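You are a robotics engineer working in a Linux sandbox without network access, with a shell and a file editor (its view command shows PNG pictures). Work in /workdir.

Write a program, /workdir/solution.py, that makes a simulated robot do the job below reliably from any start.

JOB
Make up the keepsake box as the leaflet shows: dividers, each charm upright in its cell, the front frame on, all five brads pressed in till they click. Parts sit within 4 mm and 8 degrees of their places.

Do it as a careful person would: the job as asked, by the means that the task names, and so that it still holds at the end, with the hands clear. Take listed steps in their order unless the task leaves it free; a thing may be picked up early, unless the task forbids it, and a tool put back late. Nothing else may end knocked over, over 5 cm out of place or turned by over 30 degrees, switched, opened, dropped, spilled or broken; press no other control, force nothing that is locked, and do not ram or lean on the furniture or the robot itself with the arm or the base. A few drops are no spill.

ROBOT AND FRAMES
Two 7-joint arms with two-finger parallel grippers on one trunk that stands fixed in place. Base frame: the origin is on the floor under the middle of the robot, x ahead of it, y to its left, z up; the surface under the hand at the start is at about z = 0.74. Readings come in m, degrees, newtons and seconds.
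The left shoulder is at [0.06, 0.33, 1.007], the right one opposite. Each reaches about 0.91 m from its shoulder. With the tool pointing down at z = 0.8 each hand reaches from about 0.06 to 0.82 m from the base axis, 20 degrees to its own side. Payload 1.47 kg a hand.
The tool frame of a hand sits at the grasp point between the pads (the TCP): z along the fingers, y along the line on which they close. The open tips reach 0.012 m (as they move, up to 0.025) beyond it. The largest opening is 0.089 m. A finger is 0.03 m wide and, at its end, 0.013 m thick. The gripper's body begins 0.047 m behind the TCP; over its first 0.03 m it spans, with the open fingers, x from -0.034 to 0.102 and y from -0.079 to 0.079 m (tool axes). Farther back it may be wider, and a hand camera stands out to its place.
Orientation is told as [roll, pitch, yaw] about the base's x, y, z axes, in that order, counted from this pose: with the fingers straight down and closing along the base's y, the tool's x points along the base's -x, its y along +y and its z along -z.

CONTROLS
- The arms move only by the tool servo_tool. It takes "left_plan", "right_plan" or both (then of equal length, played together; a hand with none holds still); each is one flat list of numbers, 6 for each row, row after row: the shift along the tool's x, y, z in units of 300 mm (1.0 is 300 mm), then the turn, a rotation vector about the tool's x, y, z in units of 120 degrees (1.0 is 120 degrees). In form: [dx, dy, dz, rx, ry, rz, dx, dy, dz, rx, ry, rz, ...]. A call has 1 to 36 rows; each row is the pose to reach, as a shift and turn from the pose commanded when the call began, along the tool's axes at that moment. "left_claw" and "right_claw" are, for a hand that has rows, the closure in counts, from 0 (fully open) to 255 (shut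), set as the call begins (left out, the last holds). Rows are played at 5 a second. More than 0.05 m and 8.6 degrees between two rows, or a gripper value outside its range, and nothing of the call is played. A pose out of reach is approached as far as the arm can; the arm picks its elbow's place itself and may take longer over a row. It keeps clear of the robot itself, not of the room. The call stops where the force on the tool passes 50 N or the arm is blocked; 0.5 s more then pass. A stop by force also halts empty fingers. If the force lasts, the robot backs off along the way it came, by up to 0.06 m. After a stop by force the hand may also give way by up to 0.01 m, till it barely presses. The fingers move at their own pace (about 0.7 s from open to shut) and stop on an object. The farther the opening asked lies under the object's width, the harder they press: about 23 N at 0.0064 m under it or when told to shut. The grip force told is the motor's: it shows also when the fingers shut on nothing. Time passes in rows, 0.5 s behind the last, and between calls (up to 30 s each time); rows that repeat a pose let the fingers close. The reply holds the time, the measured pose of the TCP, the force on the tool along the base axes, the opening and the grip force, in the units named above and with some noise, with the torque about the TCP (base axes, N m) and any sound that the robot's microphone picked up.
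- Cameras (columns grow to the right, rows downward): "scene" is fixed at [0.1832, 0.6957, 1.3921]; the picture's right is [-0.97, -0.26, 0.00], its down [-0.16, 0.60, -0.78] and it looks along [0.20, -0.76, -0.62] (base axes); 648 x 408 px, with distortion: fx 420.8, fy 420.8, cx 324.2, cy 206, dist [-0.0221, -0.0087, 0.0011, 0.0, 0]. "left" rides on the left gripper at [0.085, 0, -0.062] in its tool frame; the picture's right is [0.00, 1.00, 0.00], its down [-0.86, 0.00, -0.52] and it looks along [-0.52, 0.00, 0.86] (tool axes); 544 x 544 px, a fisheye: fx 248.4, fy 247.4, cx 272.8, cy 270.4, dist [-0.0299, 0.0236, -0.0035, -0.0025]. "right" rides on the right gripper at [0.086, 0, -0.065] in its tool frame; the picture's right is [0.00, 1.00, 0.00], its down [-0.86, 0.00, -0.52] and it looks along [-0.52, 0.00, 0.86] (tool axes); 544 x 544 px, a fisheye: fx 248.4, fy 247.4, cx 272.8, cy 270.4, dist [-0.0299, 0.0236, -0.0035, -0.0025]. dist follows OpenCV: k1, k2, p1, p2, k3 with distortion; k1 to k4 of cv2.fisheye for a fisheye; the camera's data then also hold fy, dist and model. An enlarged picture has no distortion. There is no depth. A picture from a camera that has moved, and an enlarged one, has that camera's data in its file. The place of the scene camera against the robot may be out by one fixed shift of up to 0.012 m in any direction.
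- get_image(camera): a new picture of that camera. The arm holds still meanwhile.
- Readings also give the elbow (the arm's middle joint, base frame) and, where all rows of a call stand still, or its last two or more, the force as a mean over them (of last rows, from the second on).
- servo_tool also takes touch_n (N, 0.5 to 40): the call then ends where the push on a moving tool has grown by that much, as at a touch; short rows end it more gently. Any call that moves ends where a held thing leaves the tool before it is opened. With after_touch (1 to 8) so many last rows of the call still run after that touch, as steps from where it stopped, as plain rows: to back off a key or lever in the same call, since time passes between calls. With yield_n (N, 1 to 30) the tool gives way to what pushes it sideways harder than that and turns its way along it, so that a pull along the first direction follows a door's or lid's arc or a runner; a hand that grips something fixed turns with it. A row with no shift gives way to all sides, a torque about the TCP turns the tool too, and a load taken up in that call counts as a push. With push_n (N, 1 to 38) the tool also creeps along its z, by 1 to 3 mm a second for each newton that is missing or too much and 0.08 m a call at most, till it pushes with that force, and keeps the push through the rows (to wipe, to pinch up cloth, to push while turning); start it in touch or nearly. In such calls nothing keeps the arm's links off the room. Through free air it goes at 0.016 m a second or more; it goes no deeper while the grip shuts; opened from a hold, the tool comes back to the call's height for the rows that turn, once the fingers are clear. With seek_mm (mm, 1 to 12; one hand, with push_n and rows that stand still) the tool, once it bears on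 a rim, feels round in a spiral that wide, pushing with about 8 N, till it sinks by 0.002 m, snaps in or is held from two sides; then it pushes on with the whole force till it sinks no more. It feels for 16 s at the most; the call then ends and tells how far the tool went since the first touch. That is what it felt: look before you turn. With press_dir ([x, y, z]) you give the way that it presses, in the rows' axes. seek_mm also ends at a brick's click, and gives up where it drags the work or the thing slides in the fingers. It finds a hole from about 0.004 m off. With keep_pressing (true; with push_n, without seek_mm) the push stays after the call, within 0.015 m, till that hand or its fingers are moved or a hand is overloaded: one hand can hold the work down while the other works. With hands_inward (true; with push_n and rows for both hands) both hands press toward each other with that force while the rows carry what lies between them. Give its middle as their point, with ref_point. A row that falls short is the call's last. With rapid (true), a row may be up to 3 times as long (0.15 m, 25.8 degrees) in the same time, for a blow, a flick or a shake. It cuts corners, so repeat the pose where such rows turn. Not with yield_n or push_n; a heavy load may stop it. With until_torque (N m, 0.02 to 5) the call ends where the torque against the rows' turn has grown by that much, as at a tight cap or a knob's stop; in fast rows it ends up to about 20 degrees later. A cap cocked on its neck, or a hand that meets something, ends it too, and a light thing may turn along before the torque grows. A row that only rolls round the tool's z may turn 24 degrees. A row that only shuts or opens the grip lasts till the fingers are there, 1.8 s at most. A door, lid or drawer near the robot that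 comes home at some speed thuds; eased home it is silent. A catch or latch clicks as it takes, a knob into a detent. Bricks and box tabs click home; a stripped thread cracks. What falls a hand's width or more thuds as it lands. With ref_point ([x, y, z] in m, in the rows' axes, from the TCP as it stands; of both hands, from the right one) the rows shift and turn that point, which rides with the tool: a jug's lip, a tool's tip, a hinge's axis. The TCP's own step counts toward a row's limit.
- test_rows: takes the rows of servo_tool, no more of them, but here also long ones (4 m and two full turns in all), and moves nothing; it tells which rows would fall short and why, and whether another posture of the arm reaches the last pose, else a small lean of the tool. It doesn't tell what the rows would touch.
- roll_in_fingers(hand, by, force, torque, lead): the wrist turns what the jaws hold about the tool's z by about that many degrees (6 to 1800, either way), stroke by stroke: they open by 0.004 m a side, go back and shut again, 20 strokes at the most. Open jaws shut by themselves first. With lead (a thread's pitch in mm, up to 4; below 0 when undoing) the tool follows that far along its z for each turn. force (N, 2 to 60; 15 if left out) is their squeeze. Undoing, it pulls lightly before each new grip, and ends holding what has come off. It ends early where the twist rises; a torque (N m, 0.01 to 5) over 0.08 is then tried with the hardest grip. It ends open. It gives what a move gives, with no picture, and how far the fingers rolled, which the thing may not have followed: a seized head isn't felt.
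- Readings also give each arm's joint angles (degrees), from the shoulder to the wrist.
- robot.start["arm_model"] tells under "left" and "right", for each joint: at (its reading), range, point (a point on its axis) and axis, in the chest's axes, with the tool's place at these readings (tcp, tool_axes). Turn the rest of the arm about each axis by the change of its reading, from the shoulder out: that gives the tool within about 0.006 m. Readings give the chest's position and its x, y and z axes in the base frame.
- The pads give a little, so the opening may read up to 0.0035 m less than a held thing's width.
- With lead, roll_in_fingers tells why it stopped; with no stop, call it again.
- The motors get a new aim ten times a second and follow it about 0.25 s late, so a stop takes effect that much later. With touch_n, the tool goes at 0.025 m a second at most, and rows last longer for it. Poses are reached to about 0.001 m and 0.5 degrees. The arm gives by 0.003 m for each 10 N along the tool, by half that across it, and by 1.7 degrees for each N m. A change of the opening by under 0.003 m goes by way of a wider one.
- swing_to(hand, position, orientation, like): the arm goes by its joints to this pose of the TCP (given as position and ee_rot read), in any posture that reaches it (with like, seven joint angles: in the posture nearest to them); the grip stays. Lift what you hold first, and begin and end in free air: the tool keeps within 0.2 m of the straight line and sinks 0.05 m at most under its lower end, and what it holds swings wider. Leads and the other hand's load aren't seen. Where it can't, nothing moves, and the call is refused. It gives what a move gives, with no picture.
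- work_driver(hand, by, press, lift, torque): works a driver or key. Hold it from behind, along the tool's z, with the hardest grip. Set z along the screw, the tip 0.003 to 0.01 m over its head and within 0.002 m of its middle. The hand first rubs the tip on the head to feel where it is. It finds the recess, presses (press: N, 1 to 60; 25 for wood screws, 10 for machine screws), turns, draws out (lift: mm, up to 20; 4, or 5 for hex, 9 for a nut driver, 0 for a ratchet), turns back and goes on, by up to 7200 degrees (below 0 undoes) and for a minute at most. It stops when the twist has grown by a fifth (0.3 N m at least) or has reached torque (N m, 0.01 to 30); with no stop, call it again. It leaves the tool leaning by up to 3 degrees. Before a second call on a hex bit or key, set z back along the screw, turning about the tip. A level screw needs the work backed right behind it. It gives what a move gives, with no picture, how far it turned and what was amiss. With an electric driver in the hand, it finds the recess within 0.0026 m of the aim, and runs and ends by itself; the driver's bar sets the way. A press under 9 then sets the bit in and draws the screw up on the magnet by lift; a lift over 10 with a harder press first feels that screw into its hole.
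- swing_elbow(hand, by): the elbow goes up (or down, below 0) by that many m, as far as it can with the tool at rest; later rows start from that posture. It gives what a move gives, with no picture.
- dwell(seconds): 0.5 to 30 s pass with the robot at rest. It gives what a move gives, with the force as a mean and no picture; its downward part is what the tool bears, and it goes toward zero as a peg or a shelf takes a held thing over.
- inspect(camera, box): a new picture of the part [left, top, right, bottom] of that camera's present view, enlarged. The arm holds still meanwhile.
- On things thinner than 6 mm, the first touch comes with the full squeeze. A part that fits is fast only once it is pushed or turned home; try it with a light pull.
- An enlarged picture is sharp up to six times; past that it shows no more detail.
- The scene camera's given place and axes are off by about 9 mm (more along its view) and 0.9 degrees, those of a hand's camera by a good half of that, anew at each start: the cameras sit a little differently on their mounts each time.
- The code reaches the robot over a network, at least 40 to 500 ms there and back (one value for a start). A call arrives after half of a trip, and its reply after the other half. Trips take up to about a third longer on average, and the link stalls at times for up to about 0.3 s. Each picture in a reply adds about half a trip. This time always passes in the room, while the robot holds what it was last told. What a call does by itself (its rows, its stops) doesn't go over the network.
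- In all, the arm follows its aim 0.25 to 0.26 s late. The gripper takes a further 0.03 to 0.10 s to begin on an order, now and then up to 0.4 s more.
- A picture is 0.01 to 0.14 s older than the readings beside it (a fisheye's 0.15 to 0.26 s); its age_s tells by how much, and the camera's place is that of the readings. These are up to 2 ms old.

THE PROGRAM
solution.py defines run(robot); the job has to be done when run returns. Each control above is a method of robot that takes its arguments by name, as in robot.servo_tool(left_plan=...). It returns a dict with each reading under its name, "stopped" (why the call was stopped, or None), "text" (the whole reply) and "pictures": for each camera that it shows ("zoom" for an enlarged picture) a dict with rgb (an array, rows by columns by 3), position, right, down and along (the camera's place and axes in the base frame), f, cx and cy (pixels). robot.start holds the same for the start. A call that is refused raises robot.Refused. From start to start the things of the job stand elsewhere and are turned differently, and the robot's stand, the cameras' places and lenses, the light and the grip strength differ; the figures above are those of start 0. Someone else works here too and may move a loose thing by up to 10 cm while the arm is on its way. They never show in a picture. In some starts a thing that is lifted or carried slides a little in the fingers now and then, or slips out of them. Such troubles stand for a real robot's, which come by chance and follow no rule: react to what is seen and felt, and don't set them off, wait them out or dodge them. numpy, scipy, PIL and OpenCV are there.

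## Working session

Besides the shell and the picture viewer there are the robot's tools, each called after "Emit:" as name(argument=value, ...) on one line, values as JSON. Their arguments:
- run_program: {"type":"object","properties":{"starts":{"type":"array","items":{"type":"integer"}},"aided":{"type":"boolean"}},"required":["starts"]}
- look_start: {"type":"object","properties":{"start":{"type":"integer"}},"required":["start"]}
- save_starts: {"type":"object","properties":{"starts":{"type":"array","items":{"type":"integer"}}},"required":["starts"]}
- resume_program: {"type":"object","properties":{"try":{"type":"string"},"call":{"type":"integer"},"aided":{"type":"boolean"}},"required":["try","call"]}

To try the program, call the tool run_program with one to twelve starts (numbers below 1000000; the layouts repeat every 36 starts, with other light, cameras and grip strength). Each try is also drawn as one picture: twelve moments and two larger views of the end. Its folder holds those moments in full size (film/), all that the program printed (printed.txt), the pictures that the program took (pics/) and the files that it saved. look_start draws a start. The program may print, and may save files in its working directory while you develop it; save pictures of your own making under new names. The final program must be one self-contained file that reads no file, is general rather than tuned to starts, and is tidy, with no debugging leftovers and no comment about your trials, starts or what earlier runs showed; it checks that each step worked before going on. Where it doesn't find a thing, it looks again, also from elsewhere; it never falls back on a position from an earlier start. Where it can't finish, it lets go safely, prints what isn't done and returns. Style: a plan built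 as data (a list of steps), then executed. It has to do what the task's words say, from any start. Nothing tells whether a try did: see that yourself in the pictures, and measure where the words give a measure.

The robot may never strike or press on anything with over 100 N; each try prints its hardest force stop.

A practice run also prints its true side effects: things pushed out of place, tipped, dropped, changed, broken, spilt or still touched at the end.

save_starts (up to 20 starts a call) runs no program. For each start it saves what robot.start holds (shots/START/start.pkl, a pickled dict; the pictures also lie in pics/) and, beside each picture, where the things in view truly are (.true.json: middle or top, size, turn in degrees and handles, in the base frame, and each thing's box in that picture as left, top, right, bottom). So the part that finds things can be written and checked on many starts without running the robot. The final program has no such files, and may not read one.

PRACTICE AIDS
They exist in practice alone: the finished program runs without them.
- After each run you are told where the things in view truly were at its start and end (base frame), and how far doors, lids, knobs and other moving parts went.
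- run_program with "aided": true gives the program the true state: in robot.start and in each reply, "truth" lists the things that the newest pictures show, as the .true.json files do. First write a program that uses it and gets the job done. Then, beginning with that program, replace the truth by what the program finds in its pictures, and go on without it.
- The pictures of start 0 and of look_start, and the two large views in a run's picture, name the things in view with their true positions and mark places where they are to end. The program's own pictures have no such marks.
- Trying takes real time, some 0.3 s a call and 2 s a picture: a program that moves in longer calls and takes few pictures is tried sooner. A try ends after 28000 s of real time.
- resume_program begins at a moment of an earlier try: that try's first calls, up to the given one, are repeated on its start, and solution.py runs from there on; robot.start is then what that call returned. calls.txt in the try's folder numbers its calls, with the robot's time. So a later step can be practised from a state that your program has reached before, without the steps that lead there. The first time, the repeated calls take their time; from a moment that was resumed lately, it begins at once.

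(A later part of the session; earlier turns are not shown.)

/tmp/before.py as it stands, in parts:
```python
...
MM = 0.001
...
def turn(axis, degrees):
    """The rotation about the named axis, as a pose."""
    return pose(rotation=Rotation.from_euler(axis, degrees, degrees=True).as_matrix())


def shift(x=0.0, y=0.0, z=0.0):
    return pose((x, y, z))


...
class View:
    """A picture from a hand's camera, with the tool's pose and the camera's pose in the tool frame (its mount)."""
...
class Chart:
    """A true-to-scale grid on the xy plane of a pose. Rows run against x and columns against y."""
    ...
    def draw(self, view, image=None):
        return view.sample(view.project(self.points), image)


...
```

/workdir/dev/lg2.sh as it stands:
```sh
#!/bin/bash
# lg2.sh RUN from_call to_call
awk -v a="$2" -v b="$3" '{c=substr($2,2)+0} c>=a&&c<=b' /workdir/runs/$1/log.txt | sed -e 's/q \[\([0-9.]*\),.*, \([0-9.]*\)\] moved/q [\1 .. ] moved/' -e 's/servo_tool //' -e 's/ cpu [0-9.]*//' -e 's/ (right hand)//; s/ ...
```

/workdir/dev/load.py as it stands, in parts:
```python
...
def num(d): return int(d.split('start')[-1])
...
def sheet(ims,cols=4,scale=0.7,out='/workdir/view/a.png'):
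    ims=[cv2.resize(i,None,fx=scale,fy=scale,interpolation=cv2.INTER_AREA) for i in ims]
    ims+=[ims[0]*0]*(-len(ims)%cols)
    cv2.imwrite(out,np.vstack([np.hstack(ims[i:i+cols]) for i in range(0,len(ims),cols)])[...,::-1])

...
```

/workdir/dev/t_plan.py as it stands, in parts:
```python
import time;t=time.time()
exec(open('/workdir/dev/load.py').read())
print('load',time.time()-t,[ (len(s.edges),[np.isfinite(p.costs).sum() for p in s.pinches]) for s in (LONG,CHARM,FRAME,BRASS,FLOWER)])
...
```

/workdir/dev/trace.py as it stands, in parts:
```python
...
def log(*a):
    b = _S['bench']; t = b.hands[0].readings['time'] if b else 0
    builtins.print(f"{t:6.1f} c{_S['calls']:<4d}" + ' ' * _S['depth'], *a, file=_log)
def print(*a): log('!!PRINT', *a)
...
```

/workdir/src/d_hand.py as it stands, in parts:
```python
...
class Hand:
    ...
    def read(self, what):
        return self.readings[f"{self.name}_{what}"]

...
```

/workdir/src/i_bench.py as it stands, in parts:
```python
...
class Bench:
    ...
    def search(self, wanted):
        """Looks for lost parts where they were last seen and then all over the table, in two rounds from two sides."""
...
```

Emit:
run_program(starts=[136,138,140,145,146,147,148,149,150,151,152,154])

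```text
start 136: the program ran to its end; ended at 1227 s after 573 calls; force stops 0; side effects: none; picture: runs/030_start136/film.png
truly, at the start (base frame, m): long divider middle [0.499, -0.18, 0.756], turned -90.0 degrees; long divider middle [0.457, -0.18, 0.756], turned -90.0 degrees; short divider middle [0.499, 0.055, 0.756], turned -90.0 degrees; short divider middle [0.457, 0.055, 0.756], turned -90.0 degrees; blue snowflake mount middle [0.767, -0.212, 0.76], turned -170.0 degrees; yellow balloon mount middle [0.642, -0.102, 0.762], turned -93.0 degrees; green bird mount middle [0.594, -0.384, 0.753], turned 151.0 degrees; pink cat mount middle [0.565, -0.267, 0.762], turned -93.0 degrees; red heart mount middle [0.715, -0.105, 0.762], turned -89.0 degrees; cream birdcage mount middle [0.598, -0.201, 0.762], turned -178.0 degrees; teal key mount middle [0.745, -0.3, 0.762], turned 149.0 degrees; purple flower mount middle [0.477, -0.32, 0.758], turned -13.0 degrees; orange camera mount middle [0.684, -0.199, 0.762], turned 105.0 degrees; front frame middle [0.643, 0.298, 0.757], turned -90.0 degrees; brass brad middle [0.481, 0.39, 0.766], turned -90.0 degrees; brass brad middle [0.531, 0.338, 0.764], turned 148.0 degrees
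truly, at the end (base frame, m): long divider middle [0.667, 0.058, 0.761], turned -89.0 degrees; long divider middle [0.618, 0.058, 0.761], turned -90.0 degrees; short divider middle [0.642, 0.087, 0.761], turned 1.0 degrees; short divider middle [0.642, 0.03, 0.761], turned 1.0 degrees; blue snowflake mount middle [0.69, 0.115, 0.767], turned -90.0 degrees; yellow balloon mount middle [0.692, 0.059, 0.767], turned -89.0 degrees; green bird mount middle [0.691, 0.002, 0.767], turned -89.0 degrees; pink cat mount middle [0.643, 0.114, 0.767], turned -89.0 degrees; red heart mount middle [0.643, 0.058, 0.767], turned -90.0 degrees; cream birdcage mount middle [0.643, 0.002, 0.767], turned -89.0 degrees; teal key mount middle [0.593, 0.115, 0.767], turned -89.0 degrees; purple flower mount middle [0.592, 0.057, 0.767], turned 90.0 degrees; orange camera mount middle [0.592, 0.001, 0.767], turned -90.0 degrees; front frame middle [0.643, 0.059, 0.774], turned -89.0 degrees; brass brad middle [0.559, 0.151, 0.779], turned -164.0 degrees; brass brad middle [0.561, -0.037, 0.779], turned 176.0 degrees

start 138: the program ran to its end; ended at 1186 s after 593 calls; force stops 0; side effects: none; picture: runs/030_start138/film.png
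truly, at the start (base frame, m): long divider middle [0.399, -0.28, 0.756], turned -90.0 degrees; long divider middle [0.357, -0.28, 0.756], turned -90.0 degrees; short divider middle [0.399, -0.045, 0.756], turned -90.0 degrees; short divider middle [0.357, -0.045, 0.756], turned -90.0 degrees; blue snowflake mount middle [0.502, -0.355, 0.762], turned -116.0 degrees; yellow balloon mount middle [0.465, -0.205, 0.762], turned -90.0 degrees; green bird mount middle [0.686, -0.399, 0.758], turned -155.0 degrees; pink cat mount middle [0.445, -0.448, 0.753], turned -11.0 degrees; red heart mount middle [0.595, -0.287, 0.762], turned 112.0 degrees; cream birdcage mount middle [0.465, -0.286, 0.762], turned -91.0 degrees; teal key mount middle [0.606, -0.414, 0.76], turned 129.0 degrees; purple flower mount middle [0.54, -0.205, 0.762], turned -93.0 degrees; orange camera mount middle [0.68, -0.324, 0.758], turned 146.0 degrees; front frame middle [0.543, 0.198, 0.757], turned -90.0 degrees; brass brad middle [0.381, 0.29, 0.766], turned -90.0 degrees; brass brad middle [0.381, 0.243, 0.766], turned -90.0 degrees
truly, at the end (base frame, m): long divider middle [0.562, -0.045, 0.761], turned 90.0 degrees; long divider middle [0.514, -0.045, 0.761], turned -90.0 degrees; short divider middle [0.538, -0.016, 0.761], turned -180.0 degrees; short divider middle [0.538, -0.074, 0.761], turned -180.0 degrees; blue snowflake mount middle [0.586, 0.012, 0.767], turned 90.0 degrees; yellow balloon mount middle [0.588, -0.045, 0.767], turned -90.0 degrees; green bird mount middle [0.588, -0.102, 0.767], turned -90.0 degrees; pink cat mount middle [0.537, 0.012, 0.767], turned -90.0 degrees; red heart mount middle [0.538, -0.045, 0.767], turned -90.0 degrees; cream birdcage mount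 middle [0.539, -0.102, 0.767], turned -90.0 degrees; teal key mount middle [0.488, 0.012, 0.767], turned -90.0 degrees; purple flower mount middle [0.489, -0.045, 0.767], turned 90.0 degrees; orange camera mount middle [0.49, -0.103, 0.767], turned -89.0 degrees; front frame middle [0.538, -0.044, 0.774], turned -90.0 degrees; brass brad middle [0.455, 0.048, 0.779], turned 105.0 degrees; brass brad middle [0.62, -0.139, 0.779], turned 77.0 degrees

start 140: the program ran to its end; ended at 1264 s after 522 calls; force stops 0; side effects: none; picture: runs/030_start140/film.png
truly, at the start (base frame, m): long divider middle [0.349, -0.23, 0.756], turned -90.0 degrees; long divider middle [0.307, -0.23, 0.756], turned -90.0 degrees; short divider middle [0.349, 0.005, 0.756], turned -90.0 degrees; short divider middle [0.307, 0.005, 0.756], turned -90.0 degrees; blue snowflake mount middle [0.45, -0.417, 0.753], turned -4.0 degrees; yellow balloon mount middle [0.415, -0.155, 0.762], turned -90.0 degrees; green bird mount middle [0.509, -0.306, 0.762], turned 179.0 degrees; pink cat mount middle [0.317, -0.363, 0.76], turned -160.0 degrees; red heart mount middle [0.565, -0.155, 0.762], turned -89.0 degrees; cream birdcage mount middle [0.581, -0.369, 0.758], turned -6.0 degrees; teal key mount middle [0.669, -0.301, 0.753], turned 31.0 degrees; purple flower mount middle [0.49, -0.155, 0.762], turned -93.0 degrees; orange camera mount middle [0.409, -0.25, 0.762], turned 88.0 degrees; front frame middle [0.493, 0.248, 0.757], turned -90.0 degrees; brass brad middle [0.331, 0.34, 0.766], turned -90.0 degrees; brass brad middle [0.331, 0.293, 0.766], turned -90.0 degrees
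truly, at the end (base frame, m): long divider middle [0.51, 0.008, 0.761], turned 90.0 degrees; long divider middle [0.461, 0.008, 0.761], turned -90.0 degrees; short divider middle [0.486, 0.037, 0.761], turned 180.0 degrees; short divider middle [0.486, -0.02, 0.761], turned 180.0 degrees; blue snowflake mount middle [0.535, 0.064, 0.767], turned -90.0 degrees; yellow balloon mount middle [0.534, 0.009, 0.767], turned -90.0 degrees; green bird mount middle [0.534, -0.049, 0.767], turned -90.0 degrees; pink cat mount middle [0.486, 0.065, 0.767], turned -90.0 degrees; red heart mount middle [0.487, 0.009, 0.767], turned -90.0 degrees; cream birdcage mount middle [0.485, -0.05, 0.767], turned -91.0 degrees; teal key mount middle [0.438, 0.064, 0.767], turned -90.0 degrees; purple flower mount middle [0.437, 0.008, 0.767], turned 90.0 degrees; orange camera mount middle [0.436, -0.049, 0.767], turned -90.0 degrees; front frame middle [0.487, 0.008, 0.774], turned -90.0 degrees; brass brad middle [0.404, -0.086, 0.779], turned 121.0 degrees; brass brad middle [0.405, 0.102, 0.779], turned 149.0 degrees

start 145: the program ran to its end; ended at 1172 s after 520 calls; force stops 0; side effects: none; picture: runs/030_start145/film.png
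truly, at the start (base frame, m): long divider middle [0.449, -0.28, 0.756], turned -90.0 degrees; long divider middle [0.407, -0.28, 0.756], turned -90.0 degrees; short divider middle [0.449, -0.045, 0.756], turned -90.0 degrees; short divider middle [0.407, -0.045, 0.756], turned -90.0 degrees; blue snowflake mount middle [0.551, -0.472, 0.753], turned 54.0 degrees; yellow balloon mount middle [0.515, -0.205, 0.762], turned -90.0 degrees; green bird mount middle [0.573, -0.364, 0.762], turned -144.0 degrees; pink cat mount middle [0.666, -0.454, 0.753], turned 105.0 degrees; red heart mount middle [0.787, -0.297, 0.753], turned 17.0 degrees; cream birdcage mount middle [0.515, -0.286, 0.762], turned -91.0 degrees; teal key mount middle [0.441, -0.477, 0.753], turned -95.0 degrees; purple flower mount middle [0.584, -0.187, 0.762], turned 4.0 degrees; orange camera mount middle [0.663, -0.253, 0.762], turned -41.0 degrees; front frame middle [0.593, 0.198, 0.757], turned -90.0 degrees; brass brad middle [0.431, 0.29, 0.766], turned -90.0 degrees; brass brad middle [0.431, 0.243, 0.766], turned -90.0 degrees
truly, at the end (base frame, m): long divider middle [0.613, -0.046, 0.761], turned -90.0 degrees; long divider middle [0.565, -0.045, 0.761], turned -90.0 degrees; short divider middle [0.589, -0.017, 0.761], turned 180.0 degrees; short divider middle [0.589, -0.074, 0.761], turned 0.0 degrees; blue snowflake mount middle [0.638, 0.011, 0.767], turned -89.0 degrees; yellow balloon mount middle [0.638, -0.044, 0.767], turned -90.0 degrees; green bird mount middle [0.638, -0.102, 0.767], turned -90.0 degrees; pink cat mount middle [0.589, 0.011, 0.767], turned -90.0 degrees; red heart mount middle [0.589, -0.046, 0.767], turned -91.0 degrees; cream birdcage mount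 middle [0.589, -0.103, 0.767], turned -90.0 degrees; teal key mount middle [0.539, 0.012, 0.767], turned -90.0 degrees; purple flower mount middle [0.539, -0.045, 0.767], turned -90.0 degrees; orange camera mount middle [0.541, -0.103, 0.767], turned -90.0 degrees; front frame middle [0.589, -0.046, 0.774], turned -90.0 degrees; brass brad middle [0.506, -0.139, 0.779], turned 60.0 degrees; brass brad middle [0.507, 0.049, 0.779], turned 164.0 degrees

start 146: the program ran to its end; ended at 1159 s after 562 calls; force stops 0; side effects: none; picture: runs/030_start146/film.png
truly, at the start (base frame, m): long divider middle [0.399, -0.33, 0.756], turned -90.0 degrees; long divider middle [0.357, -0.33, 0.756], turned -90.0 degrees; short divider middle [0.399, -0.095, 0.756], turned -90.0 degrees; short divider middle [0.357, -0.095, 0.756], turned -90.0 degrees; blue snowflake mount middle [0.451, -0.526, 0.753], turned 43.0 degrees; yellow balloon mount middle [0.535, -0.315, 0.762], turned -4.0 degrees; green bird mount middle [0.588, -0.513, 0.753], turned 26.0 degrees; pink cat mount middle [0.365, -0.472, 0.758], turned 25.0 degrees; red heart mount middle [0.618, -0.28, 0.762], turned 57.0 degrees; cream birdcage mount middle [0.465, -0.336, 0.762], turned -91.0 degrees; teal key mount middle [0.72, -0.44, 0.753], turned 102.0 degrees; purple flower mount middle [0.553, -0.389, 0.762], turned -90.0 degrees; orange camera mount middle [0.616, -0.394, 0.762], turned -3.0 degrees; front frame middle [0.543, 0.148, 0.757], turned -90.0 degrees; brass brad middle [0.381, 0.24, 0.766], turned -90.0 degrees; brass brad middle [0.381, 0.193, 0.766], turned -90.0 degrees
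truly, at the end (base frame, m): long divider middle [0.564, -0.093, 0.761], turned -90.0 degrees; long divider middle [0.516, -0.093, 0.761], turned -90.0 degrees; short divider middle [0.54, -0.064, 0.761], turned 0.0 degrees; short divider middle [0.54, -0.122, 0.761], turned 0.0 degrees; blue snowflake mount middle [0.589, -0.036, 0.767], turned 91.0 degrees; yellow balloon mount middle [0.59, -0.094, 0.767], turned -90.0 degrees; green bird mount middle [0.59, -0.15, 0.767], turned -90.0 degrees; pink cat mount middle [0.539, -0.036, 0.767], turned -90.0 degrees; red heart mount middle [0.541, -0.093, 0.767], turned -90.0 degrees; cream birdcage mount middle [0.54, -0.15, 0.767], turned -90.0 degrees; teal key mount middle [0.49, -0.037, 0.767], turned -90.0 degrees; purple flower mount middle [0.492, -0.092, 0.767], turned -90.0 degrees; orange camera mount middle [0.492, -0.149, 0.767], turned -90.0 degrees; front frame middle [0.54, -0.093, 0.774], turned -90.0 degrees; brass brad middle [0.457, 0.001, 0.779], turned 59.0 degrees; brass brad middle [0.622, -0.187, 0.779], turned 89.0 degrees

start 147: the program ran to its end; ended at 1004 s after 493 calls; force stops 0; side effects: none; picture: runs/030_start147/film.png
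truly, at the start (base frame, m): long divider middle [0.399, -0.33, 0.756], turned -90.0 degrees; long divider middle [0.357, -0.33, 0.756], turned -90.0 degrees; short divider middle [0.399, -0.095, 0.756], turned -90.0 degrees; short divider middle [0.357, -0.095, 0.756], turned -90.0 degrees; blue snowflake mount middle [0.526, -0.243, 0.762], turned -172.0 degrees; yellow balloon mount middle [0.597, -0.257, 0.762], turned 89.0 degrees; green bird mount middle [0.703, -0.427, 0.753], turned 128.0 degrees; pink cat mount middle [0.496, -0.426, 0.762], turned -77.0 degrees; red heart mount middle [0.37, -0.469, 0.759], turned 123.0 degrees; cream birdcage mount middle [0.465, -0.336, 0.762], turned -91.0 degrees; teal key mount middle [0.617, -0.527, 0.753], turned -150.0 degrees; purple flower mount middle [0.605, -0.346, 0.762], turned -112.0 degrees; orange camera mount middle [0.576, -0.421, 0.762], turned 41.0 degrees; front frame middle [0.543, 0.148, 0.757], turned -90.0 degrees; brass brad middle [0.381, 0.24, 0.766], turned -90.0 degrees; brass brad middle [0.381, 0.193, 0.766], turned -90.0 degrees
truly, at the end (base frame, m): long divider middle [0.566, -0.098, 0.761], turned -90.0 degrees; long divider middle [0.517, -0.098, 0.761], turned 90.0 degrees; short divider middle [0.541, -0.069, 0.761], turned 0.0 degrees; short divider middle [0.541, -0.126, 0.761], turned 0.0 degrees; blue snowflake mount middle [0.59, -0.04, 0.767], turned -90.0 degrees; yellow balloon mount middle [0.59, -0.099, 0.767], turned -90.0 degrees; green bird mount middle [0.591, -0.155, 0.767], turned -90.0 degrees; pink cat mount middle [0.542, -0.04, 0.767], turned -90.0 degrees; red heart mount middle [0.542, -0.098, 0.767], turned -90.0 degrees; cream birdcage mount middle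 [0.542, -0.155, 0.767], turned -90.0 degrees; teal key mount middle [0.492, -0.04, 0.767], turned -90.0 degrees; purple flower mount middle [0.493, -0.097, 0.767], turned -90.0 degrees; orange camera mount middle [0.493, -0.154, 0.767], turned -90.0 degrees; front frame middle [0.542, -0.098, 0.774], turned -90.0 degrees; brass brad middle [0.459, -0.192, 0.779], turned -47.0 degrees; brass brad middle [0.459, -0.004, 0.779], turned -166.0 degrees

start 148: the program ran to its end; ended at 1069 s after 528 calls; force stops 0; side effects: none; picture: runs/030_start148/film.png
truly, at the start (base frame, m): long divider middle [0.399, -0.28, 0.756], turned -90.0 degrees; long divider middle [0.357, -0.28, 0.756], turned -90.0 degrees; short divider middle [0.399, -0.045, 0.756], turned -90.0 degrees; short divider middle [0.357, -0.045, 0.756], turned -90.0 degrees; blue snowflake mount middle [0.769, -0.359, 0.753], turned -55.0 degrees; yellow balloon mount middle [0.465, -0.205, 0.762], turned -90.0 degrees; green bird mount middle [0.558, -0.192, 0.762], turned 93.0 degrees; pink cat mount middle [0.38, -0.431, 0.758], turned -107.0 degrees; red heart mount middle [0.642, -0.374, 0.762], turned -33.0 degrees; cream birdcage mount middle [0.465, -0.286, 0.762], turned -91.0 degrees; teal key mount middle [0.565, -0.468, 0.753], turned 72.0 degrees; purple flower mount middle [0.697, -0.476, 0.753], turned -144.0 degrees; orange camera mount middle [0.549, -0.357, 0.762], turned -59.0 degrees; front frame middle [0.543, 0.198, 0.757], turned -90.0 degrees; brass brad middle [0.394, 0.317, 0.751], turned 25.0 degrees; brass brad middle [0.381, 0.243, 0.766], turned -90.0 degrees
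truly, at the end (base frame, m): long divider middle [0.566, -0.047, 0.761], turned -89.0 degrees; long divider middle [0.517, -0.047, 0.761], turned -89.0 degrees; short divider middle [0.541, -0.019, 0.761], turned -179.0 degrees; short divider middle [0.542, -0.076, 0.761], turned 1.0 degrees; blue snowflake mount middle [0.588, 0.01, 0.767], turned -89.0 degrees; yellow balloon mount middle [0.59, -0.046, 0.767], turned -89.0 degrees; green bird mount middle [0.592, -0.104, 0.767], turned -89.0 degrees; pink cat mount middle [0.54, 0.01, 0.767], turned -89.0 degrees; red heart mount middle [0.541, -0.048, 0.767], turned -89.0 degrees; cream birdcage mount middle [0.541, -0.105, 0.767], turned -89.0 degrees; teal key mount middle [0.49, 0.009, 0.767], turned -89.0 degrees; purple flower mount middle [0.493, -0.049, 0.767], turned 91.0 degrees; orange camera mount middle [0.494, -0.105, 0.767], turned -89.0 degrees; front frame middle [0.541, -0.047, 0.774], turned -89.0 degrees; brass brad middle [0.46, -0.142, 0.779], turned -69.0 degrees; brass brad middle [0.458, 0.046, 0.779], turned 135.0 degrees

start 149: the program ran to its end; ended at 1303 s after 604 calls; force stops 0; side effects: none; picture: runs/030_start149/film.png
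truly, at the start (base frame, m): long divider middle [0.449, -0.28, 0.756], turned -90.0 degrees; long divider middle [0.407, -0.28, 0.756], turned -90.0 degrees; short divider middle [0.449, -0.045, 0.756], turned -90.0 degrees; short divider middle [0.407, -0.045, 0.756], turned -90.0 degrees; blue snowflake mount middle [0.58, -0.32, 0.762], turned 21.0 degrees; yellow balloon mount middle [0.515, -0.205, 0.762], turned -90.0 degrees; green bird mount middle [0.437, -0.421, 0.759], turned -20.0 degrees; pink cat mount middle [0.515, -0.367, 0.762], turned -93.0 degrees; red heart mount middle [0.819, -0.352, 0.753], turned -178.0 degrees; cream birdcage mount middle [0.737, -0.474, 0.753], turned -56.0 degrees; teal key mount middle [0.665, -0.367, 0.762], turned -88.0 degrees; purple flower mount middle [0.667, -0.256, 0.762], turned -163.0 degrees; orange camera mount middle [0.585, -0.238, 0.762], turned 111.0 degrees; front frame middle [0.584, 0.217, 0.757], turned -165.0 degrees; brass brad middle [0.431, 0.29, 0.766], turned -90.0 degrees; brass brad middle [0.431, 0.243, 0.766], turned -90.0 degrees
truly, at the end (base frame, m): long divider middle [0.614, -0.045, 0.761], turned -90.0 degrees; long divider middle [0.565, -0.045, 0.761], turned -90.0 degrees; short divider middle [0.589, -0.017, 0.761], turned 180.0 degrees; short divider middle [0.589, -0.074, 0.761], turned 0.0 degrees; blue snowflake mount middle [0.637, 0.011, 0.767], turned 90.0 degrees; yellow balloon mount middle [0.639, -0.045, 0.767], turned -90.0 degrees; green bird mount middle [0.639, -0.103, 0.767], turned -90.0 degrees; pink cat mount middle [0.59, 0.012, 0.767], turned -90.0 degrees; red heart mount middle [0.59, -0.046, 0.767], turned -90.0 degrees; cream birdcage mount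 middle [0.589, -0.101, 0.767], turned -90.0 degrees; teal key mount middle [0.542, 0.012, 0.767], turned -90.0 degrees; purple flower mount middle [0.54, -0.045, 0.767], turned 90.0 degrees; orange camera mount middle [0.54, -0.102, 0.767], turned -90.0 degrees; front frame middle [0.589, -0.045, 0.774], turned -90.0 degrees; brass brad middle [0.507, -0.139, 0.779], turned 134.0 degrees; brass brad middle [0.507, 0.049, 0.779], turned 134.0 degrees

start 150: the program ran to its end; ended at 1009 s after 527 calls; force stops 0; side effects: none; picture: runs/030_start150/film.png
truly, at the start (base frame, m): long divider middle [0.299, -0.23, 0.756], turned -90.0 degrees; long divider middle [0.257, -0.23, 0.756], turned -90.0 degrees; short divider middle [0.299, 0.005, 0.756], turned -90.0 degrees; short divider middle [0.257, 0.005, 0.756], turned -90.0 degrees; blue snowflake mount middle [0.65, -0.337, 0.753], turned -47.0 degrees; yellow balloon mount middle [0.423, -0.216, 0.762], turned 87.0 degrees; green bird mount middle [0.515, -0.236, 0.762], turned -86.0 degrees; pink cat mount middle [0.334, -0.353, 0.762], turned 10.0 degrees; red heart mount middle [0.627, -0.246, 0.753], turned -171.0 degrees; cream birdcage mount middle [0.346, -0.27, 0.762], turned 173.0 degrees; teal key mount middle [0.466, -0.321, 0.762], turned -35.0 degrees; purple flower mount middle [0.531, -0.16, 0.762], turned 63.0 degrees; orange camera mount middle [0.448, -0.412, 0.753], turned -140.0 degrees; front frame middle [0.443, 0.248, 0.757], turned -90.0 degrees; brass brad middle [0.281, 0.34, 0.766], turned -90.0 degrees; brass brad middle [0.281, 0.293, 0.766], turned -90.0 degrees
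truly, at the end (base frame, m): long divider middle [0.463, 0.006, 0.761], turned 90.0 degrees; long divider middle [0.414, 0.006, 0.761], turned 90.0 degrees; short divider middle [0.438, 0.034, 0.761], turned -180.0 degrees; short divider middle [0.438, -0.022, 0.761], turned -180.0 degrees; blue snowflake mount middle [0.487, 0.064, 0.767], turned -90.0 degrees; yellow balloon mount middle [0.487, 0.005, 0.767], turned -90.0 degrees; green bird mount middle [0.489, -0.051, 0.767], turned -90.0 degrees; pink cat mount middle [0.439, 0.063, 0.767], turned -90.0 degrees; red heart mount middle [0.439, 0.006, 0.767], turned -90.0 degrees; cream birdcage mount middle [0.439, -0.051, 0.767], turned -90.0 degrees; teal key mount middle [0.388, 0.062, 0.767], turned -90.0 degrees; purple flower mount middle [0.389, 0.006, 0.767], turned 90.0 degrees; orange camera mount middle [0.39, -0.052, 0.767], turned -90.0 degrees; front frame middle [0.438, 0.006, 0.774], turned -90.0 degrees; brass brad middle [0.357, -0.088, 0.779], turned -14.0 degrees; brass brad middle [0.356, 0.1, 0.779], turned -58.0 degrees

start 151: the program ran to its end; ended at 1407 s after 576 calls; force stops 0; side effects: none; picture: runs/030_start151/film.png
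truly, at the start (base frame, m): long divider middle [0.299, -0.23, 0.756], turned -90.0 degrees; long divider middle [0.257, -0.23, 0.756], turned -90.0 degrees; short divider middle [0.299, 0.005, 0.756], turned -90.0 degrees; short divider middle [0.257, 0.005, 0.756], turned -90.0 degrees; blue snowflake mount middle [0.524, -0.148, 0.762], turned -38.0 degrees; yellow balloon mount middle [0.341, -0.273, 0.762], turned -90.0 degrees; green bird mount middle [0.515, -0.236, 0.762], turned -86.0 degrees; pink cat mount middle [0.603, -0.403, 0.753], turned -103.0 degrees; red heart mount middle [0.422, -0.42, 0.753], turned -110.0 degrees; cream birdcage mount middle [0.297, -0.362, 0.76], turned 14.0 degrees; teal key mount middle [0.441, -0.148, 0.762], turned 67.0 degrees; purple flower mount middle [0.442, -0.231, 0.762], turned -105.0 degrees; orange camera mount middle [0.638, -0.297, 0.753], turned 168.0 degrees; front frame middle [0.443, 0.248, 0.757], turned -90.0 degrees; brass brad middle [0.328, 0.342, 0.764], turned 76.0 degrees; brass brad middle [0.281, 0.293, 0.766], turned -90.0 degrees
truly, at the end (base frame, m): long divider middle [0.466, 0.002, 0.761], turned -90.0 degrees; long divider middle [0.416, 0.002, 0.761], turned 90.0 degrees; short divider middle [0.441, 0.03, 0.761], turned 0.0 degrees; short divider middle [0.441, -0.026, 0.761], turned 180.0 degrees; blue snowflake mount middle [0.49, 0.058, 0.767], turned -91.0 degrees; yellow balloon mount middle [0.49, 0.001, 0.767], turned -91.0 degrees; green bird mount middle [0.49, -0.054, 0.767], turned -91.0 degrees; pink cat mount middle [0.443, 0.06, 0.767], turned -90.0 degrees; red heart mount middle [0.441, 0.003, 0.767], turned -90.0 degrees; cream birdcage mount middle [0.442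, -0.054, 0.767], turned -91.0 degrees; teal key mount middle [0.391, 0.059, 0.767], turned -90.0 degrees; purple flower mount middle [0.391, 0.002, 0.767], turned 90.0 degrees; orange camera mount middle [0.392, -0.056, 0.767], turned -90.0 degrees; front frame middle [0.441, 0.003, 0.774], turned -90.0 degrees; brass brad middle [0.358, -0.091, 0.779], turned 124.0 degrees; brass brad middle [0.359, 0.097, 0.779], turned -59.0 degrees

start 152: the program ran to its end; ended at 1185 s after 508 calls; force stops 0; side effects: none; picture: runs/030_start152/film.png
truly, at the start (base frame, m): long divider middle [0.349, -0.28, 0.756], turned -90.0 degrees; long divider middle [0.307, -0.28, 0.756], turned -90.0 degrees; short divider middle [0.349, -0.045, 0.756], turned -90.0 degrees; short divider middle [0.307, -0.045, 0.756], turned -90.0 degrees; blue snowflake mount middle [0.707, -0.304, 0.753], turned 170.0 degrees; yellow balloon mount middle [0.398, -0.207, 0.762], turned -99.0 degrees; green bird mount middle [0.632, -0.384, 0.758], turned 57.0 degrees; pink cat mount middle [0.476, -0.377, 0.762], turned -129.0 degrees; red heart mount middle [0.547, -0.272, 0.762], turned -145.0 degrees; cream birdcage mount middle [0.469, -0.28, 0.762], turned 172.0 degrees; teal key mount middle [0.372, -0.482, 0.753], turned -66.0 degrees; purple flower mount middle [0.399, -0.353, 0.762], turned -154.0 degrees; orange camera mount middle [0.519, -0.457, 0.753], turned 104.0 degrees; front frame middle [0.493, 0.198, 0.757], turned -90.0 degrees; brass brad middle [0.331, 0.29, 0.766], turned -90.0 degrees; brass brad middle [0.331, 0.243, 0.766], turned -90.0 degrees
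truly, at the end (base frame, m): long divider middle [0.512, -0.046, 0.761], turned -90.0 degrees; long divider middle [0.463, -0.045, 0.761], turned -91.0 degrees; short divider middle [0.488, -0.017, 0.761], turned 179.0 degrees; short divider middle [0.487, -0.074, 0.761], turned 180.0 degrees; blue snowflake mount middle [0.536, 0.011, 0.767], turned 90.0 degrees; yellow balloon mount middle [0.537, -0.045, 0.767], turned -91.0 degrees; green bird mount middle [0.537, -0.103, 0.767], turned -90.0 degrees; pink cat mount middle [0.488, 0.011, 0.767], turned -91.0 degrees; red heart mount middle [0.488, -0.046, 0.767], turned -91.0 degrees; cream birdcage mount middle [0.486, -0.102, 0.767], turned -91.0 degrees; teal key mount middle [0.439, 0.013, 0.767], turned -90.0 degrees; purple flower mount middle [0.438, -0.045, 0.767], turned 90.0 degrees; orange camera mount middle [0.437, -0.103, 0.767], turned -90.0 degrees; front frame middle [0.487, -0.046, 0.774], turned -91.0 degrees; brass brad middle [0.405, -0.139, 0.779], turned -164.0 degrees; brass brad middle [0.406, 0.049, 0.779], turned -103.0 degrees

start 154: the program ran to its end; ended at 1714 s after 720 calls; force stops 0; side effects: none; picture: runs/030_start154/film.png
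truly, at the start (base frame, m): long divider middle [0.449, -0.23, 0.756], turned -90.0 degrees; long divider middle [0.407, -0.23, 0.756], turned -90.0 degrees; short divider middle [0.449, 0.005, 0.756], turned -90.0 degrees; short divider middle [0.407, 0.005, 0.756], turned -90.0 degrees; blue snowflake mount middle [0.516, -0.399, 0.753], turned -37.0 degrees; yellow balloon mount middle [0.515, -0.155, 0.762], turned -90.0 degrees; green bird mount middle [0.604, -0.376, 0.758], turned -70.0 degrees; pink cat mount middle [0.433, -0.391, 0.753], turned 67.0 degrees; red heart mount middle [0.665, -0.155, 0.762], turned -89.0 degrees; cream birdcage mount middle [0.496, -0.24, 0.762], turned 168.0 degrees; teal key mount middle [0.702, -0.307, 0.762], turned -166.0 degrees; purple flower mount middle [0.6, -0.135, 0.762], turned -167.0 degrees; orange camera mount middle [0.586, -0.3, 0.762], turned -138.0 degrees; front frame middle [0.593, 0.248, 0.757], turned -90.0 degrees; brass brad middle [0.431, 0.34, 0.766], turned -90.0 degrees; brass brad middle [0.431, 0.293, 0.766], turned -90.0 degrees
truly, at the end (base frame, m): long divider middle [0.614, 0.008, 0.761], turned -88.0 degrees; long divider middle [0.565, 0.006, 0.761], turned -88.0 degrees; short divider middle [0.589, 0.035, 0.761], turned -178.0 degrees; short divider middle [0.591, -0.022, 0.761], turned -178.0 degrees; blue snowflake mount middle [0.637, 0.066, 0.767], turned 92.0 degrees; yellow balloon mount middle [0.639, 0.008, 0.767], turned -88.0 degrees; green bird mount middle [0.641, -0.048, 0.767], turned -88.0 degrees; pink cat mount middle [0.589, 0.064, 0.767], turned -88.0 degrees; red heart mount middle [0.591, 0.006, 0.767], turned -88.0 degrees; cream birdcage mount middle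 [0.593, -0.049, 0.767], turned -88.0 degrees; teal key mount middle [0.54, 0.062, 0.767], turned -88.0 degrees; purple flower mount middle [0.542, 0.005, 0.767], turned 92.0 degrees; orange camera mount middle [0.544, -0.052, 0.767], turned -88.0 degrees; front frame middle [0.59, 0.007, 0.774], turned -88.0 degrees; brass brad middle [0.504, 0.098, 0.779], turned 77.0 degrees; brass brad middle [0.674, -0.085, 0.779], turned -147.0 degrees
```

```bash
cd /workdir; for d in runs/030_start*; do echo $d snaps $(grep -c snap $d/log.txt) pops $(grep -c "pop" $d/log.txt); grep '!!\| drag \|hand_over' $d/log.txt | cut -c1-170; done
```

```text
runs/030_start136 snaps 5 pops 0
1226.9 c573  !!END cpu 419 pictures 177 done 26/26
runs/030_start138 snaps 5 pops 0
 285.5 c149  !!PRINT secure teetering brads: the brass brad does not go into the hole
1185.6 c593  !!END cpu 338 pictures 181 done 26/26
runs/030_start140 snaps 5 pops 0
1263.9 c522  !!END cpu 342 pictures 165 done 26/26
runs/030_start145 snaps 5 pops 0
1172.1 c520  !!END cpu 286 pictures 166 done 26/26
runs/030_start146 snaps 5 pops 0
1158.6 c562  !!END cpu 341 pictures 171 done 26/26
runs/030_start147 snaps 5 pops 0
1004.4 c493  !!END cpu 258 pictures 157 done 26/26
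runs/030_start148 snaps 5 pops 0
1069.4 c528  !!END cpu 292 pictures 159 done 26/26
runs/030_start149 snaps 5 pops 0
 799.4 c372  !!PRINT birdcage charm: the fingers did not close on the birdcage charm
1101.2 c512  !!PRINT far left brad: the brass brad slipped out of the fingers
1303.2 c604  !!END cpu 472 pictures 190 done 26/26
runs/030_start150 snaps 5 pops 0
 198.0 c115  !!PRINT far long divider: the long divider slipped out of the fingers
 351.2 c201  !!PRINT right short divider: the short divider slipped out of the fingers
1008.6 c527  !!END cpu 269 pictures 164 done 26/26
runs/030_start151 snaps 5 pops 0
 418.5 c178  !!PRINT left short divider: the short divider slipped out of the fingers
1406.8 c576  !!END cpu 397 pictures 174 done 26/26
runs/030_start152 snaps 5 pops 0
1184.7 c508  !!END cpu 295 pictures 161 done 26/26
runs/030_start154 snaps 5 pops 0
 460.2 c233  !!PRINT balloon charm: the fingers did not close on the balloon charm
 569.1 c285  !!PRINT cat charm: the cat charm slipped out of the fingers
 687.8 c345  !!PRINT birdcage charm: the birdcage charm slipped out of the fingers
1128.7 c525  !!PRINT near right brad: the brass brad slipped out of the fingers
1201.0 c549   drag 
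1277.0 c572   drag 
1364.4 c596   drag 
1401.3 c604  !!PRINT near right brad: the brass brad has not come to its place
1447.5 c620   drag 
1509.7 c643   drag 
1713.9 c720  !!END cpu 620 pictures 214 done 26/26
```

```bash
cd /workdir; cat > dev/ends.py <<'E'
import glob,pickle,cv2,numpy as np,sys
ims=[]
for d in sorted(sum((glob.glob(f'/workdir/runs/{r}_start*') for r in sys.argv[1:]),[])):
    f=sorted(glob.glob(d+'/v*.pkl')); x=pickle.load(open(f[-1],'rb'))
    for g in f[::-1][:14]:
        y=pickle.load(open(g,'rb'))
        if y['picture']['f']<900 and y['picture'].get('model')!='fisheye': x=y;break
    im=cv2.imdecode(x['jpg'],1)[::-1,::-1,::-1].copy(); im=cv2.resize(im,(320,320),interpolation=cv2.INTER_AREA); cv2.putText(im,d.split('start')[-1],(4,22),0,0.7,(0,0,255),2); ims.append(im)
ims+=[ims[0]*0]*(-len(ims)%4)
cv2.imwrite('/workdir/view/a.png',np.vstack([np.hstack(ims[i:i+4]) for i in range(0,len(ims),4)]))
E
python3 dev/ends.py 030; dev/lg2.sh 030_start138 118 165 | grep -v '^c[0-9]* cand' | cut -c1-150; echo; dev/lg2.sh 030_start154 516 720 | grep -v '^c[0-9]* cand\|move_box\|sweep\|homefit\|{t4\|{t1.5' | cut -c1-150
```

```text
c121 =fit camera charm v[55, 56] q 0.81 (139.7 -278.8 -2.2 h-123.3 l10.4)
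c121 secure_the_brads #### secure teetering brads
c127 =fit brad strip v[57, 58] q 0.80 (-157.4 241.3 0.2 h0.0 l0.0)
c127 pick brass brad (-140.5 145.9 20.3 h6.9 l13.2)
c133 hoverfit v59 q 0.77 (-140.3 146.2 20.3 h6.9 l13.2)
c134 > l {t4.0} tool (-135.2 144.7 48.4 h51.6 l10.8) w 26.5 F [-0.2, -0.2, 0.3]  []
c136 =pick True w 17.4
c139 hold v60 q [0.6 .. ] moved [-0.3  0.2  0.2] [-0.  0.  0.]
c140 > l {t4.0} tool (-155.7 146.2 76.7 h141.7 l5.2) w 17.4 F [-0.6, 0.3, -0.5]  []
c141 > l {t4.0} tool (-156.3 147.2 69.0 h141.7 l5.2) w 17.4 F [0.4, 0.6, -0.1] row 6: TOUCH []
c142 > l {t4.0} tool (-155.9 147.0 68.9 h141.8 l5.2) w 17.4 F [-0.3, -0.9, -0.1] row 2: TOUCH []
c143 > l {p3} tool (-156.6 146.3 68.2 h141.3 l5.3) w 17.4 F [-0.1, 0.3, 3.3]  []
c144 > l {t4.0} tool (-156.0 146.4 67.5 h141.4 l5.3) w 17.4 F [0.2, -0.1, 0.1] row 4: TOUCH []
c145 > l {t4.0} tool (-155.9 146.5 67.1 h141.4 l5.3) w 17.4 F [-0.6, 0.0, -0.3] row 3: TOUCH []
c146 > l {p3} tool (-156.9 145.9 64.5 h141.7 l5.2) w 17.4 F [-1.7, -2.0, 2.6]  []
c147 > l {t4.0} tool (-156.3 145.8 62.2 h141.7 l4.8) w 17.4 F [-1.2, 0.5, 0.8] row 5: TOUCH []
c148 > l {t4.0} tool (-155.7 145.4 60.6 h141.7 l5.3) w 17.4 F [-0.9, 0.5, 0.0] row 4: TOUCH []
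c149 !!PRINT secure teetering brads: the brass brad does not go into the hole
c152 hold v61 q [0.27 .. ] moved [-8.5 -0.1 -1.4] [ -0.  -44.6  -0. ]
c153 > l {t4.0} tool (-0.9 248.3 44.3 h141.5 l39.4) w 17.4 F [0.0, 0.3, -0.4]  []
c161 =fit brass brad v[62, 63] q 0.00 (-538.0 44.7 -748.6 h0.0 l0.0)
c164 =fit brass brad v[62, 63, 64] q 0.00 (-538.0 44.7 -748.6 h0.0 l0.0)
c164 install #### far long divider
c164 =next_move left cost 2.0 w 5 slant 10->10 final True goal (24.5 0.0 5.0 h-180.0 l0.0) tip [-0.     -0.6946  5.0608]
c164 pick long divider (-138.9 -235.4 0.0 h-0.0 l0.0)

c517 install #### near right brad
c517 =next_move left cost 12.8 w 10 slant 30->0 final False goal (13.5 183.3 9.0 h-151.6 l90.0) tip [10.1603 -2.4019  5.    ]
c517 pick brass brad (-103.8 86.0 10.3 h-148.7 l90.0)
c522 hoverfit v167 q 0.88 (-103.7 84.6 10.3 h-148.6 l90.0)
c525 > l {} tool (-125.8 76.2 40.2 h-148.7 l29.9) w 0.0 F [-0.6, 0.0, 1.0] row 3: the held thing left the tool []
c525 !!PRINT near right brad: the brass brad slipped out of the fingers
c527 install #### near right brad
c531 =fit brass brad v[169] q 0.78 (-96.7 93.8 11.1 h31.3 l162.7)
c537 =fit brass brad v[170, 171] q 0.73 (-97.5 95.1 13.5 h-3.8 l160.4)
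c537 =next_move None
c543 =fit brass brad v[172, 173] q 0.74 (-98.1 94.3 12.6 h42.4 l179.2)
c543 =next_move None
c549 =fit brass brad v[174, 175] q 0.74 (-97.9 94.1 12.4 h42.2 l179.2)
c549 drag 
c555 > l {p2.5} tool (-133.9 92.6 39.5 h-121.3 l28.0) w 0.0 F [-0.2, 0.1, -0.6]  []
c560 =fit brass brad v[177] q 0.81 (-98.1 94.0 11.0 h-22.7 l180.0)
c566 =fit brass brad v[178, 179] q 0.69 (-98.3 93.9 11.0 h22.7 l180.0)
c566 =next_move None
c572 =fit brass brad v[180, 181] q 0.70 (-98.3 94.1 11.0 h-3.3 l180.0)
c572 drag 
c578 > l {p2.5} tool (-111.8 109.7 49.7 h-91.5 l14.0) w 0.0 F [0.6, -0.1, 0.4]  []
c579 > l {p2.5} tool (-111.6 124.3 44.0 h-91.5 l14.0) w 0.0 F [-0.4, 0.1, 0.5]  []
c584 =fit brass brad v[183] q 0.87 (-99.6 94.0 11.0 h-120.3 l180.0)
c590 =fit brass brad v[184, 185] q 0.72 (-100.0 93.8 11.0 h-68.0 l180.0)
c590 =next_move None
c596 =fit brass brad v[186, 187] q 0.74 (-99.9 94.2 12.4 h-30.8 l180.0)
c596 drag 
c602 > l {p2.5} tool (-123.3 103.5 53.1 h-91.7 l0.1) w 0.0 F [-0.6, 0.2, -0.1]  []
c603 > l {p2.5} tool (-137.2 112.1 47.0 h-91.7 l0.1) w 0.0 F [-0.7, -0.2, 0.3]  []
c604 !!PRINT near right brad: the brass brad has not come to its place
c604 install #### near right brad
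c608 =fit brass brad v[189] q 0.83 (-99.3 93.5 11.0 h-132.3 l180.0)
c614 =fit brass brad v[190, 191] q 0.71 (-99.7 93.9 11.0 h-158.3 l180.0)
c614 =next_move None
c620 =fit brass brad v[192, 193] q 0.73 (-99.5 94.0 12.0 h-157.2 l180.0)
c620 drag 
c626 > l {p2.5} tool (-120.9 88.0 50.7 h-91.6 l0.3) w 0.0 F [0.2, -0.4, 0.1]  []
c631 =fit brass brad v[195] q 0.78 (-99.0 93.4 11.1 h-1.2 l165.0)
c637 =fit brass brad v[196, 197] q 0.77 (-99.2 93.9 12.4 h-50.6 l179.8)
c637 =next_move None
c643 =fit brass brad v[198, 199] q 0.79 (-99.2 94.0 13.0 h-50.6 l179.8)
c643 drag 
c649 > l {p2.5} tool (-107.1 109.5 53.4 h-91.3 l0.4) w 0.0 F [0.2, -0.2, 1.4]  []
c650 > l {p2.5} tool (-107.1 124.7 48.6 h-91.4 l0.3) w 0.0 F [0.0, 0.0, 0.1]  []
c655 =fit brass brad v[201] q 0.84 (-99.7 93.5 11.0 h-109.4 l180.0)
c661 =fit brass brad v[202, 203] q 0.70 (-100.4 93.7 11.0 h-135.9 l180.0)
c661 =next_move right cost 15.1 w 4 slant 30->60 final False goal (3.6 -176.6 9.0 h88.4 l90.0) tip [-6.9103  0.     -3.9689]
c661 pick brass brad (-100.4 93.7 11.0 h-135.9 l180.0)
c667 hoverfit v204 q 0.90 (-99.4 94.1 11.2 h129.1 l180.0)
c670 =pick True w 4.2
c673 hold v205 q [0.83] moved [-0.3  0.  -0.3] [ 0.   0.7 -0. ]
c682 =fit brass brad v[206, 207] q 0.84 (2.6 -177.5 9.0 h88.3 l90.0)
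c682 =next_move left cost 7.2 w 18 slant 45->45 final True goal (-82.0 -94.0 34.0 h60.0 l0.0) tip [-6.0104 -0.     -3.6317]
c682 pick brass brad (2.6 -177.5 9.0 h88.3 l90.0)
c688 hoverfit v208 q 0.84 (2.7 -177.4 9.0 h88.4 l90.0)
c691 =pick True w 17.7
c695 hold v210 q [0.88] moved [ 0.5  0.  -0.3] [-0.   1.2  0. ]
c699 > l {p3} tool (-93.5 -114.3 53.2 h60.1 l46.0) w 17.7 F [-0.7, 0.6, -0.6]  []
c701 > l {t14} tool (-93.6 -115.3 51.6 h60.4 l46.4) w 17.7 F [-5.6, 2.2, 12.1]  []
c705 press_home 
c710 > l {t8} tool (-81.2 -94.1 69.2 h58.3 l0.1) w 0.1 F [-1.0, 0.0, 0.7] row 14: TOUCH ['heard: snap']
c712 look_over #### check the whole box
c718 clear_the_hands #### clear the hands
c720 !!END pictures 214 done 26/26
```

View /workdir/view/a.png

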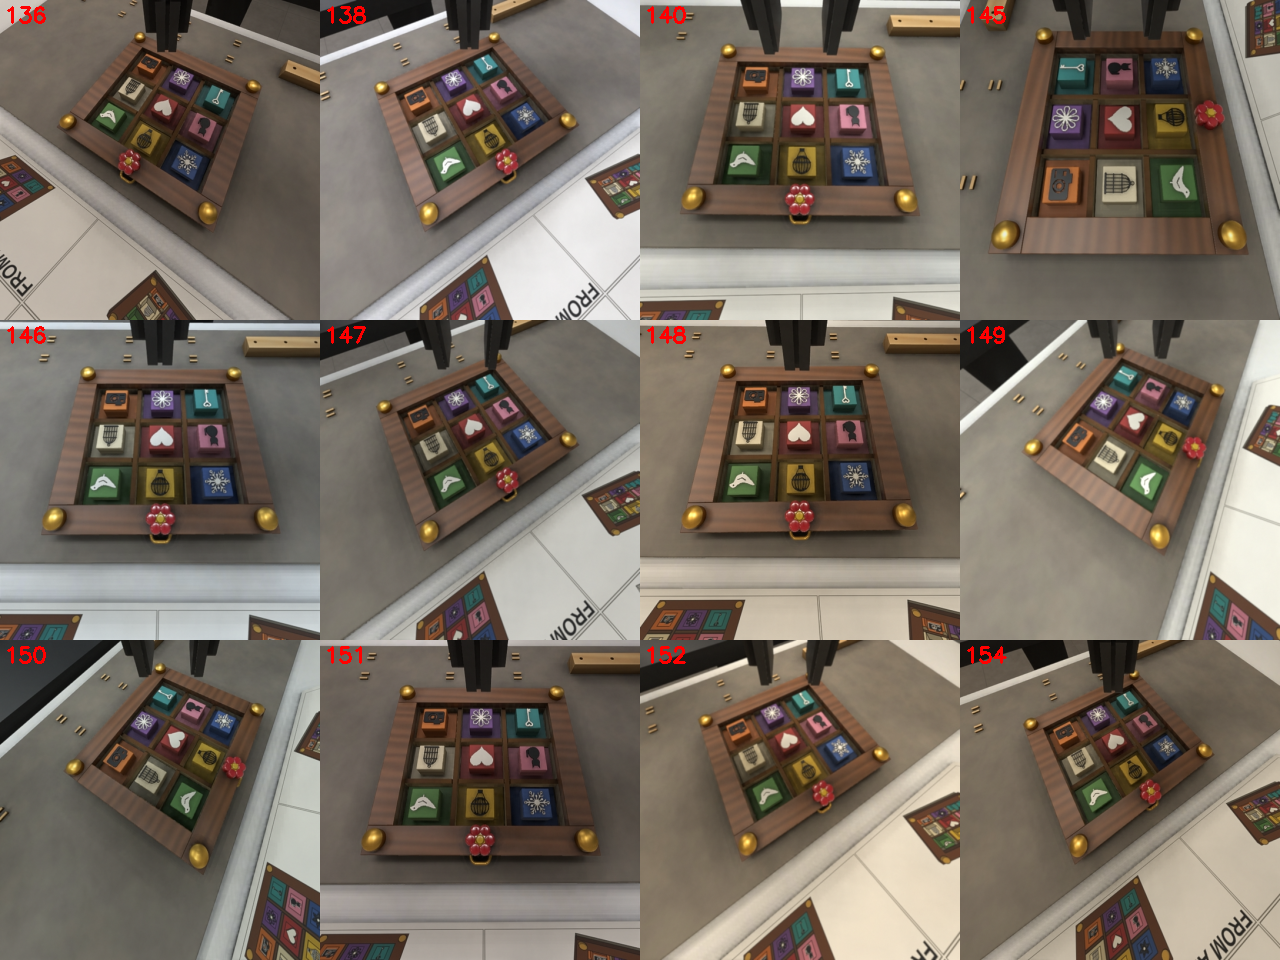

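```bash
cd /workdir; cat > /tmp/lf.py <<'E'
exec(open('/workdir/dev/load.py').read())
import re
ims={}
for d in sorted(glob.glob('/workdir/runs/02[1289]_start*')+glob.glob('/workdir/runs/030_start*')+glob.glob('/workdir/runs/027_start*')):
    s=num(d); lay=s%36
    if lay in ims: continue
    t=open(d+'/log.txt').read()
    m=re.search(r'sweep \w+ .* v(\d+)',t)
    if not m: continue
    n=int(m[1]); run=os.path.basename(d)
    def load(n):
        x=pickle.load(open(f'{d}/v{n:03d}.pkl','rb')); p=dict(x['picture'],rgb=cv2.imdecode(x['jpg'],1))
        v=View(p,x['tool'],x['mount'],x['white'],[]); v.meta=x; return v
    v=load(n-1); after=load(n)
    foot=after.meta['home']@after.meta['leaflet']
    ch=Chart(foot@shift(0,-0.101,0.046)@turn('y',-90),(0.045,0.04),0.4*MM)
    im=np.clip(ch.draw(v),0,255).astype(np.uint8); im=np.ascontiguousarray(im[:200,:170]); cv2.putText(im,str(lay),(2,16),0,0.6,(255,0,0),2); ims[lay]=im
print(sorted(set(range(36))-set(ims)))
sheet([ims[k] for k in sorted(ims)],cols=9,scale=1)
E
python3 /tmp/lf.py
```

```text
[]
```

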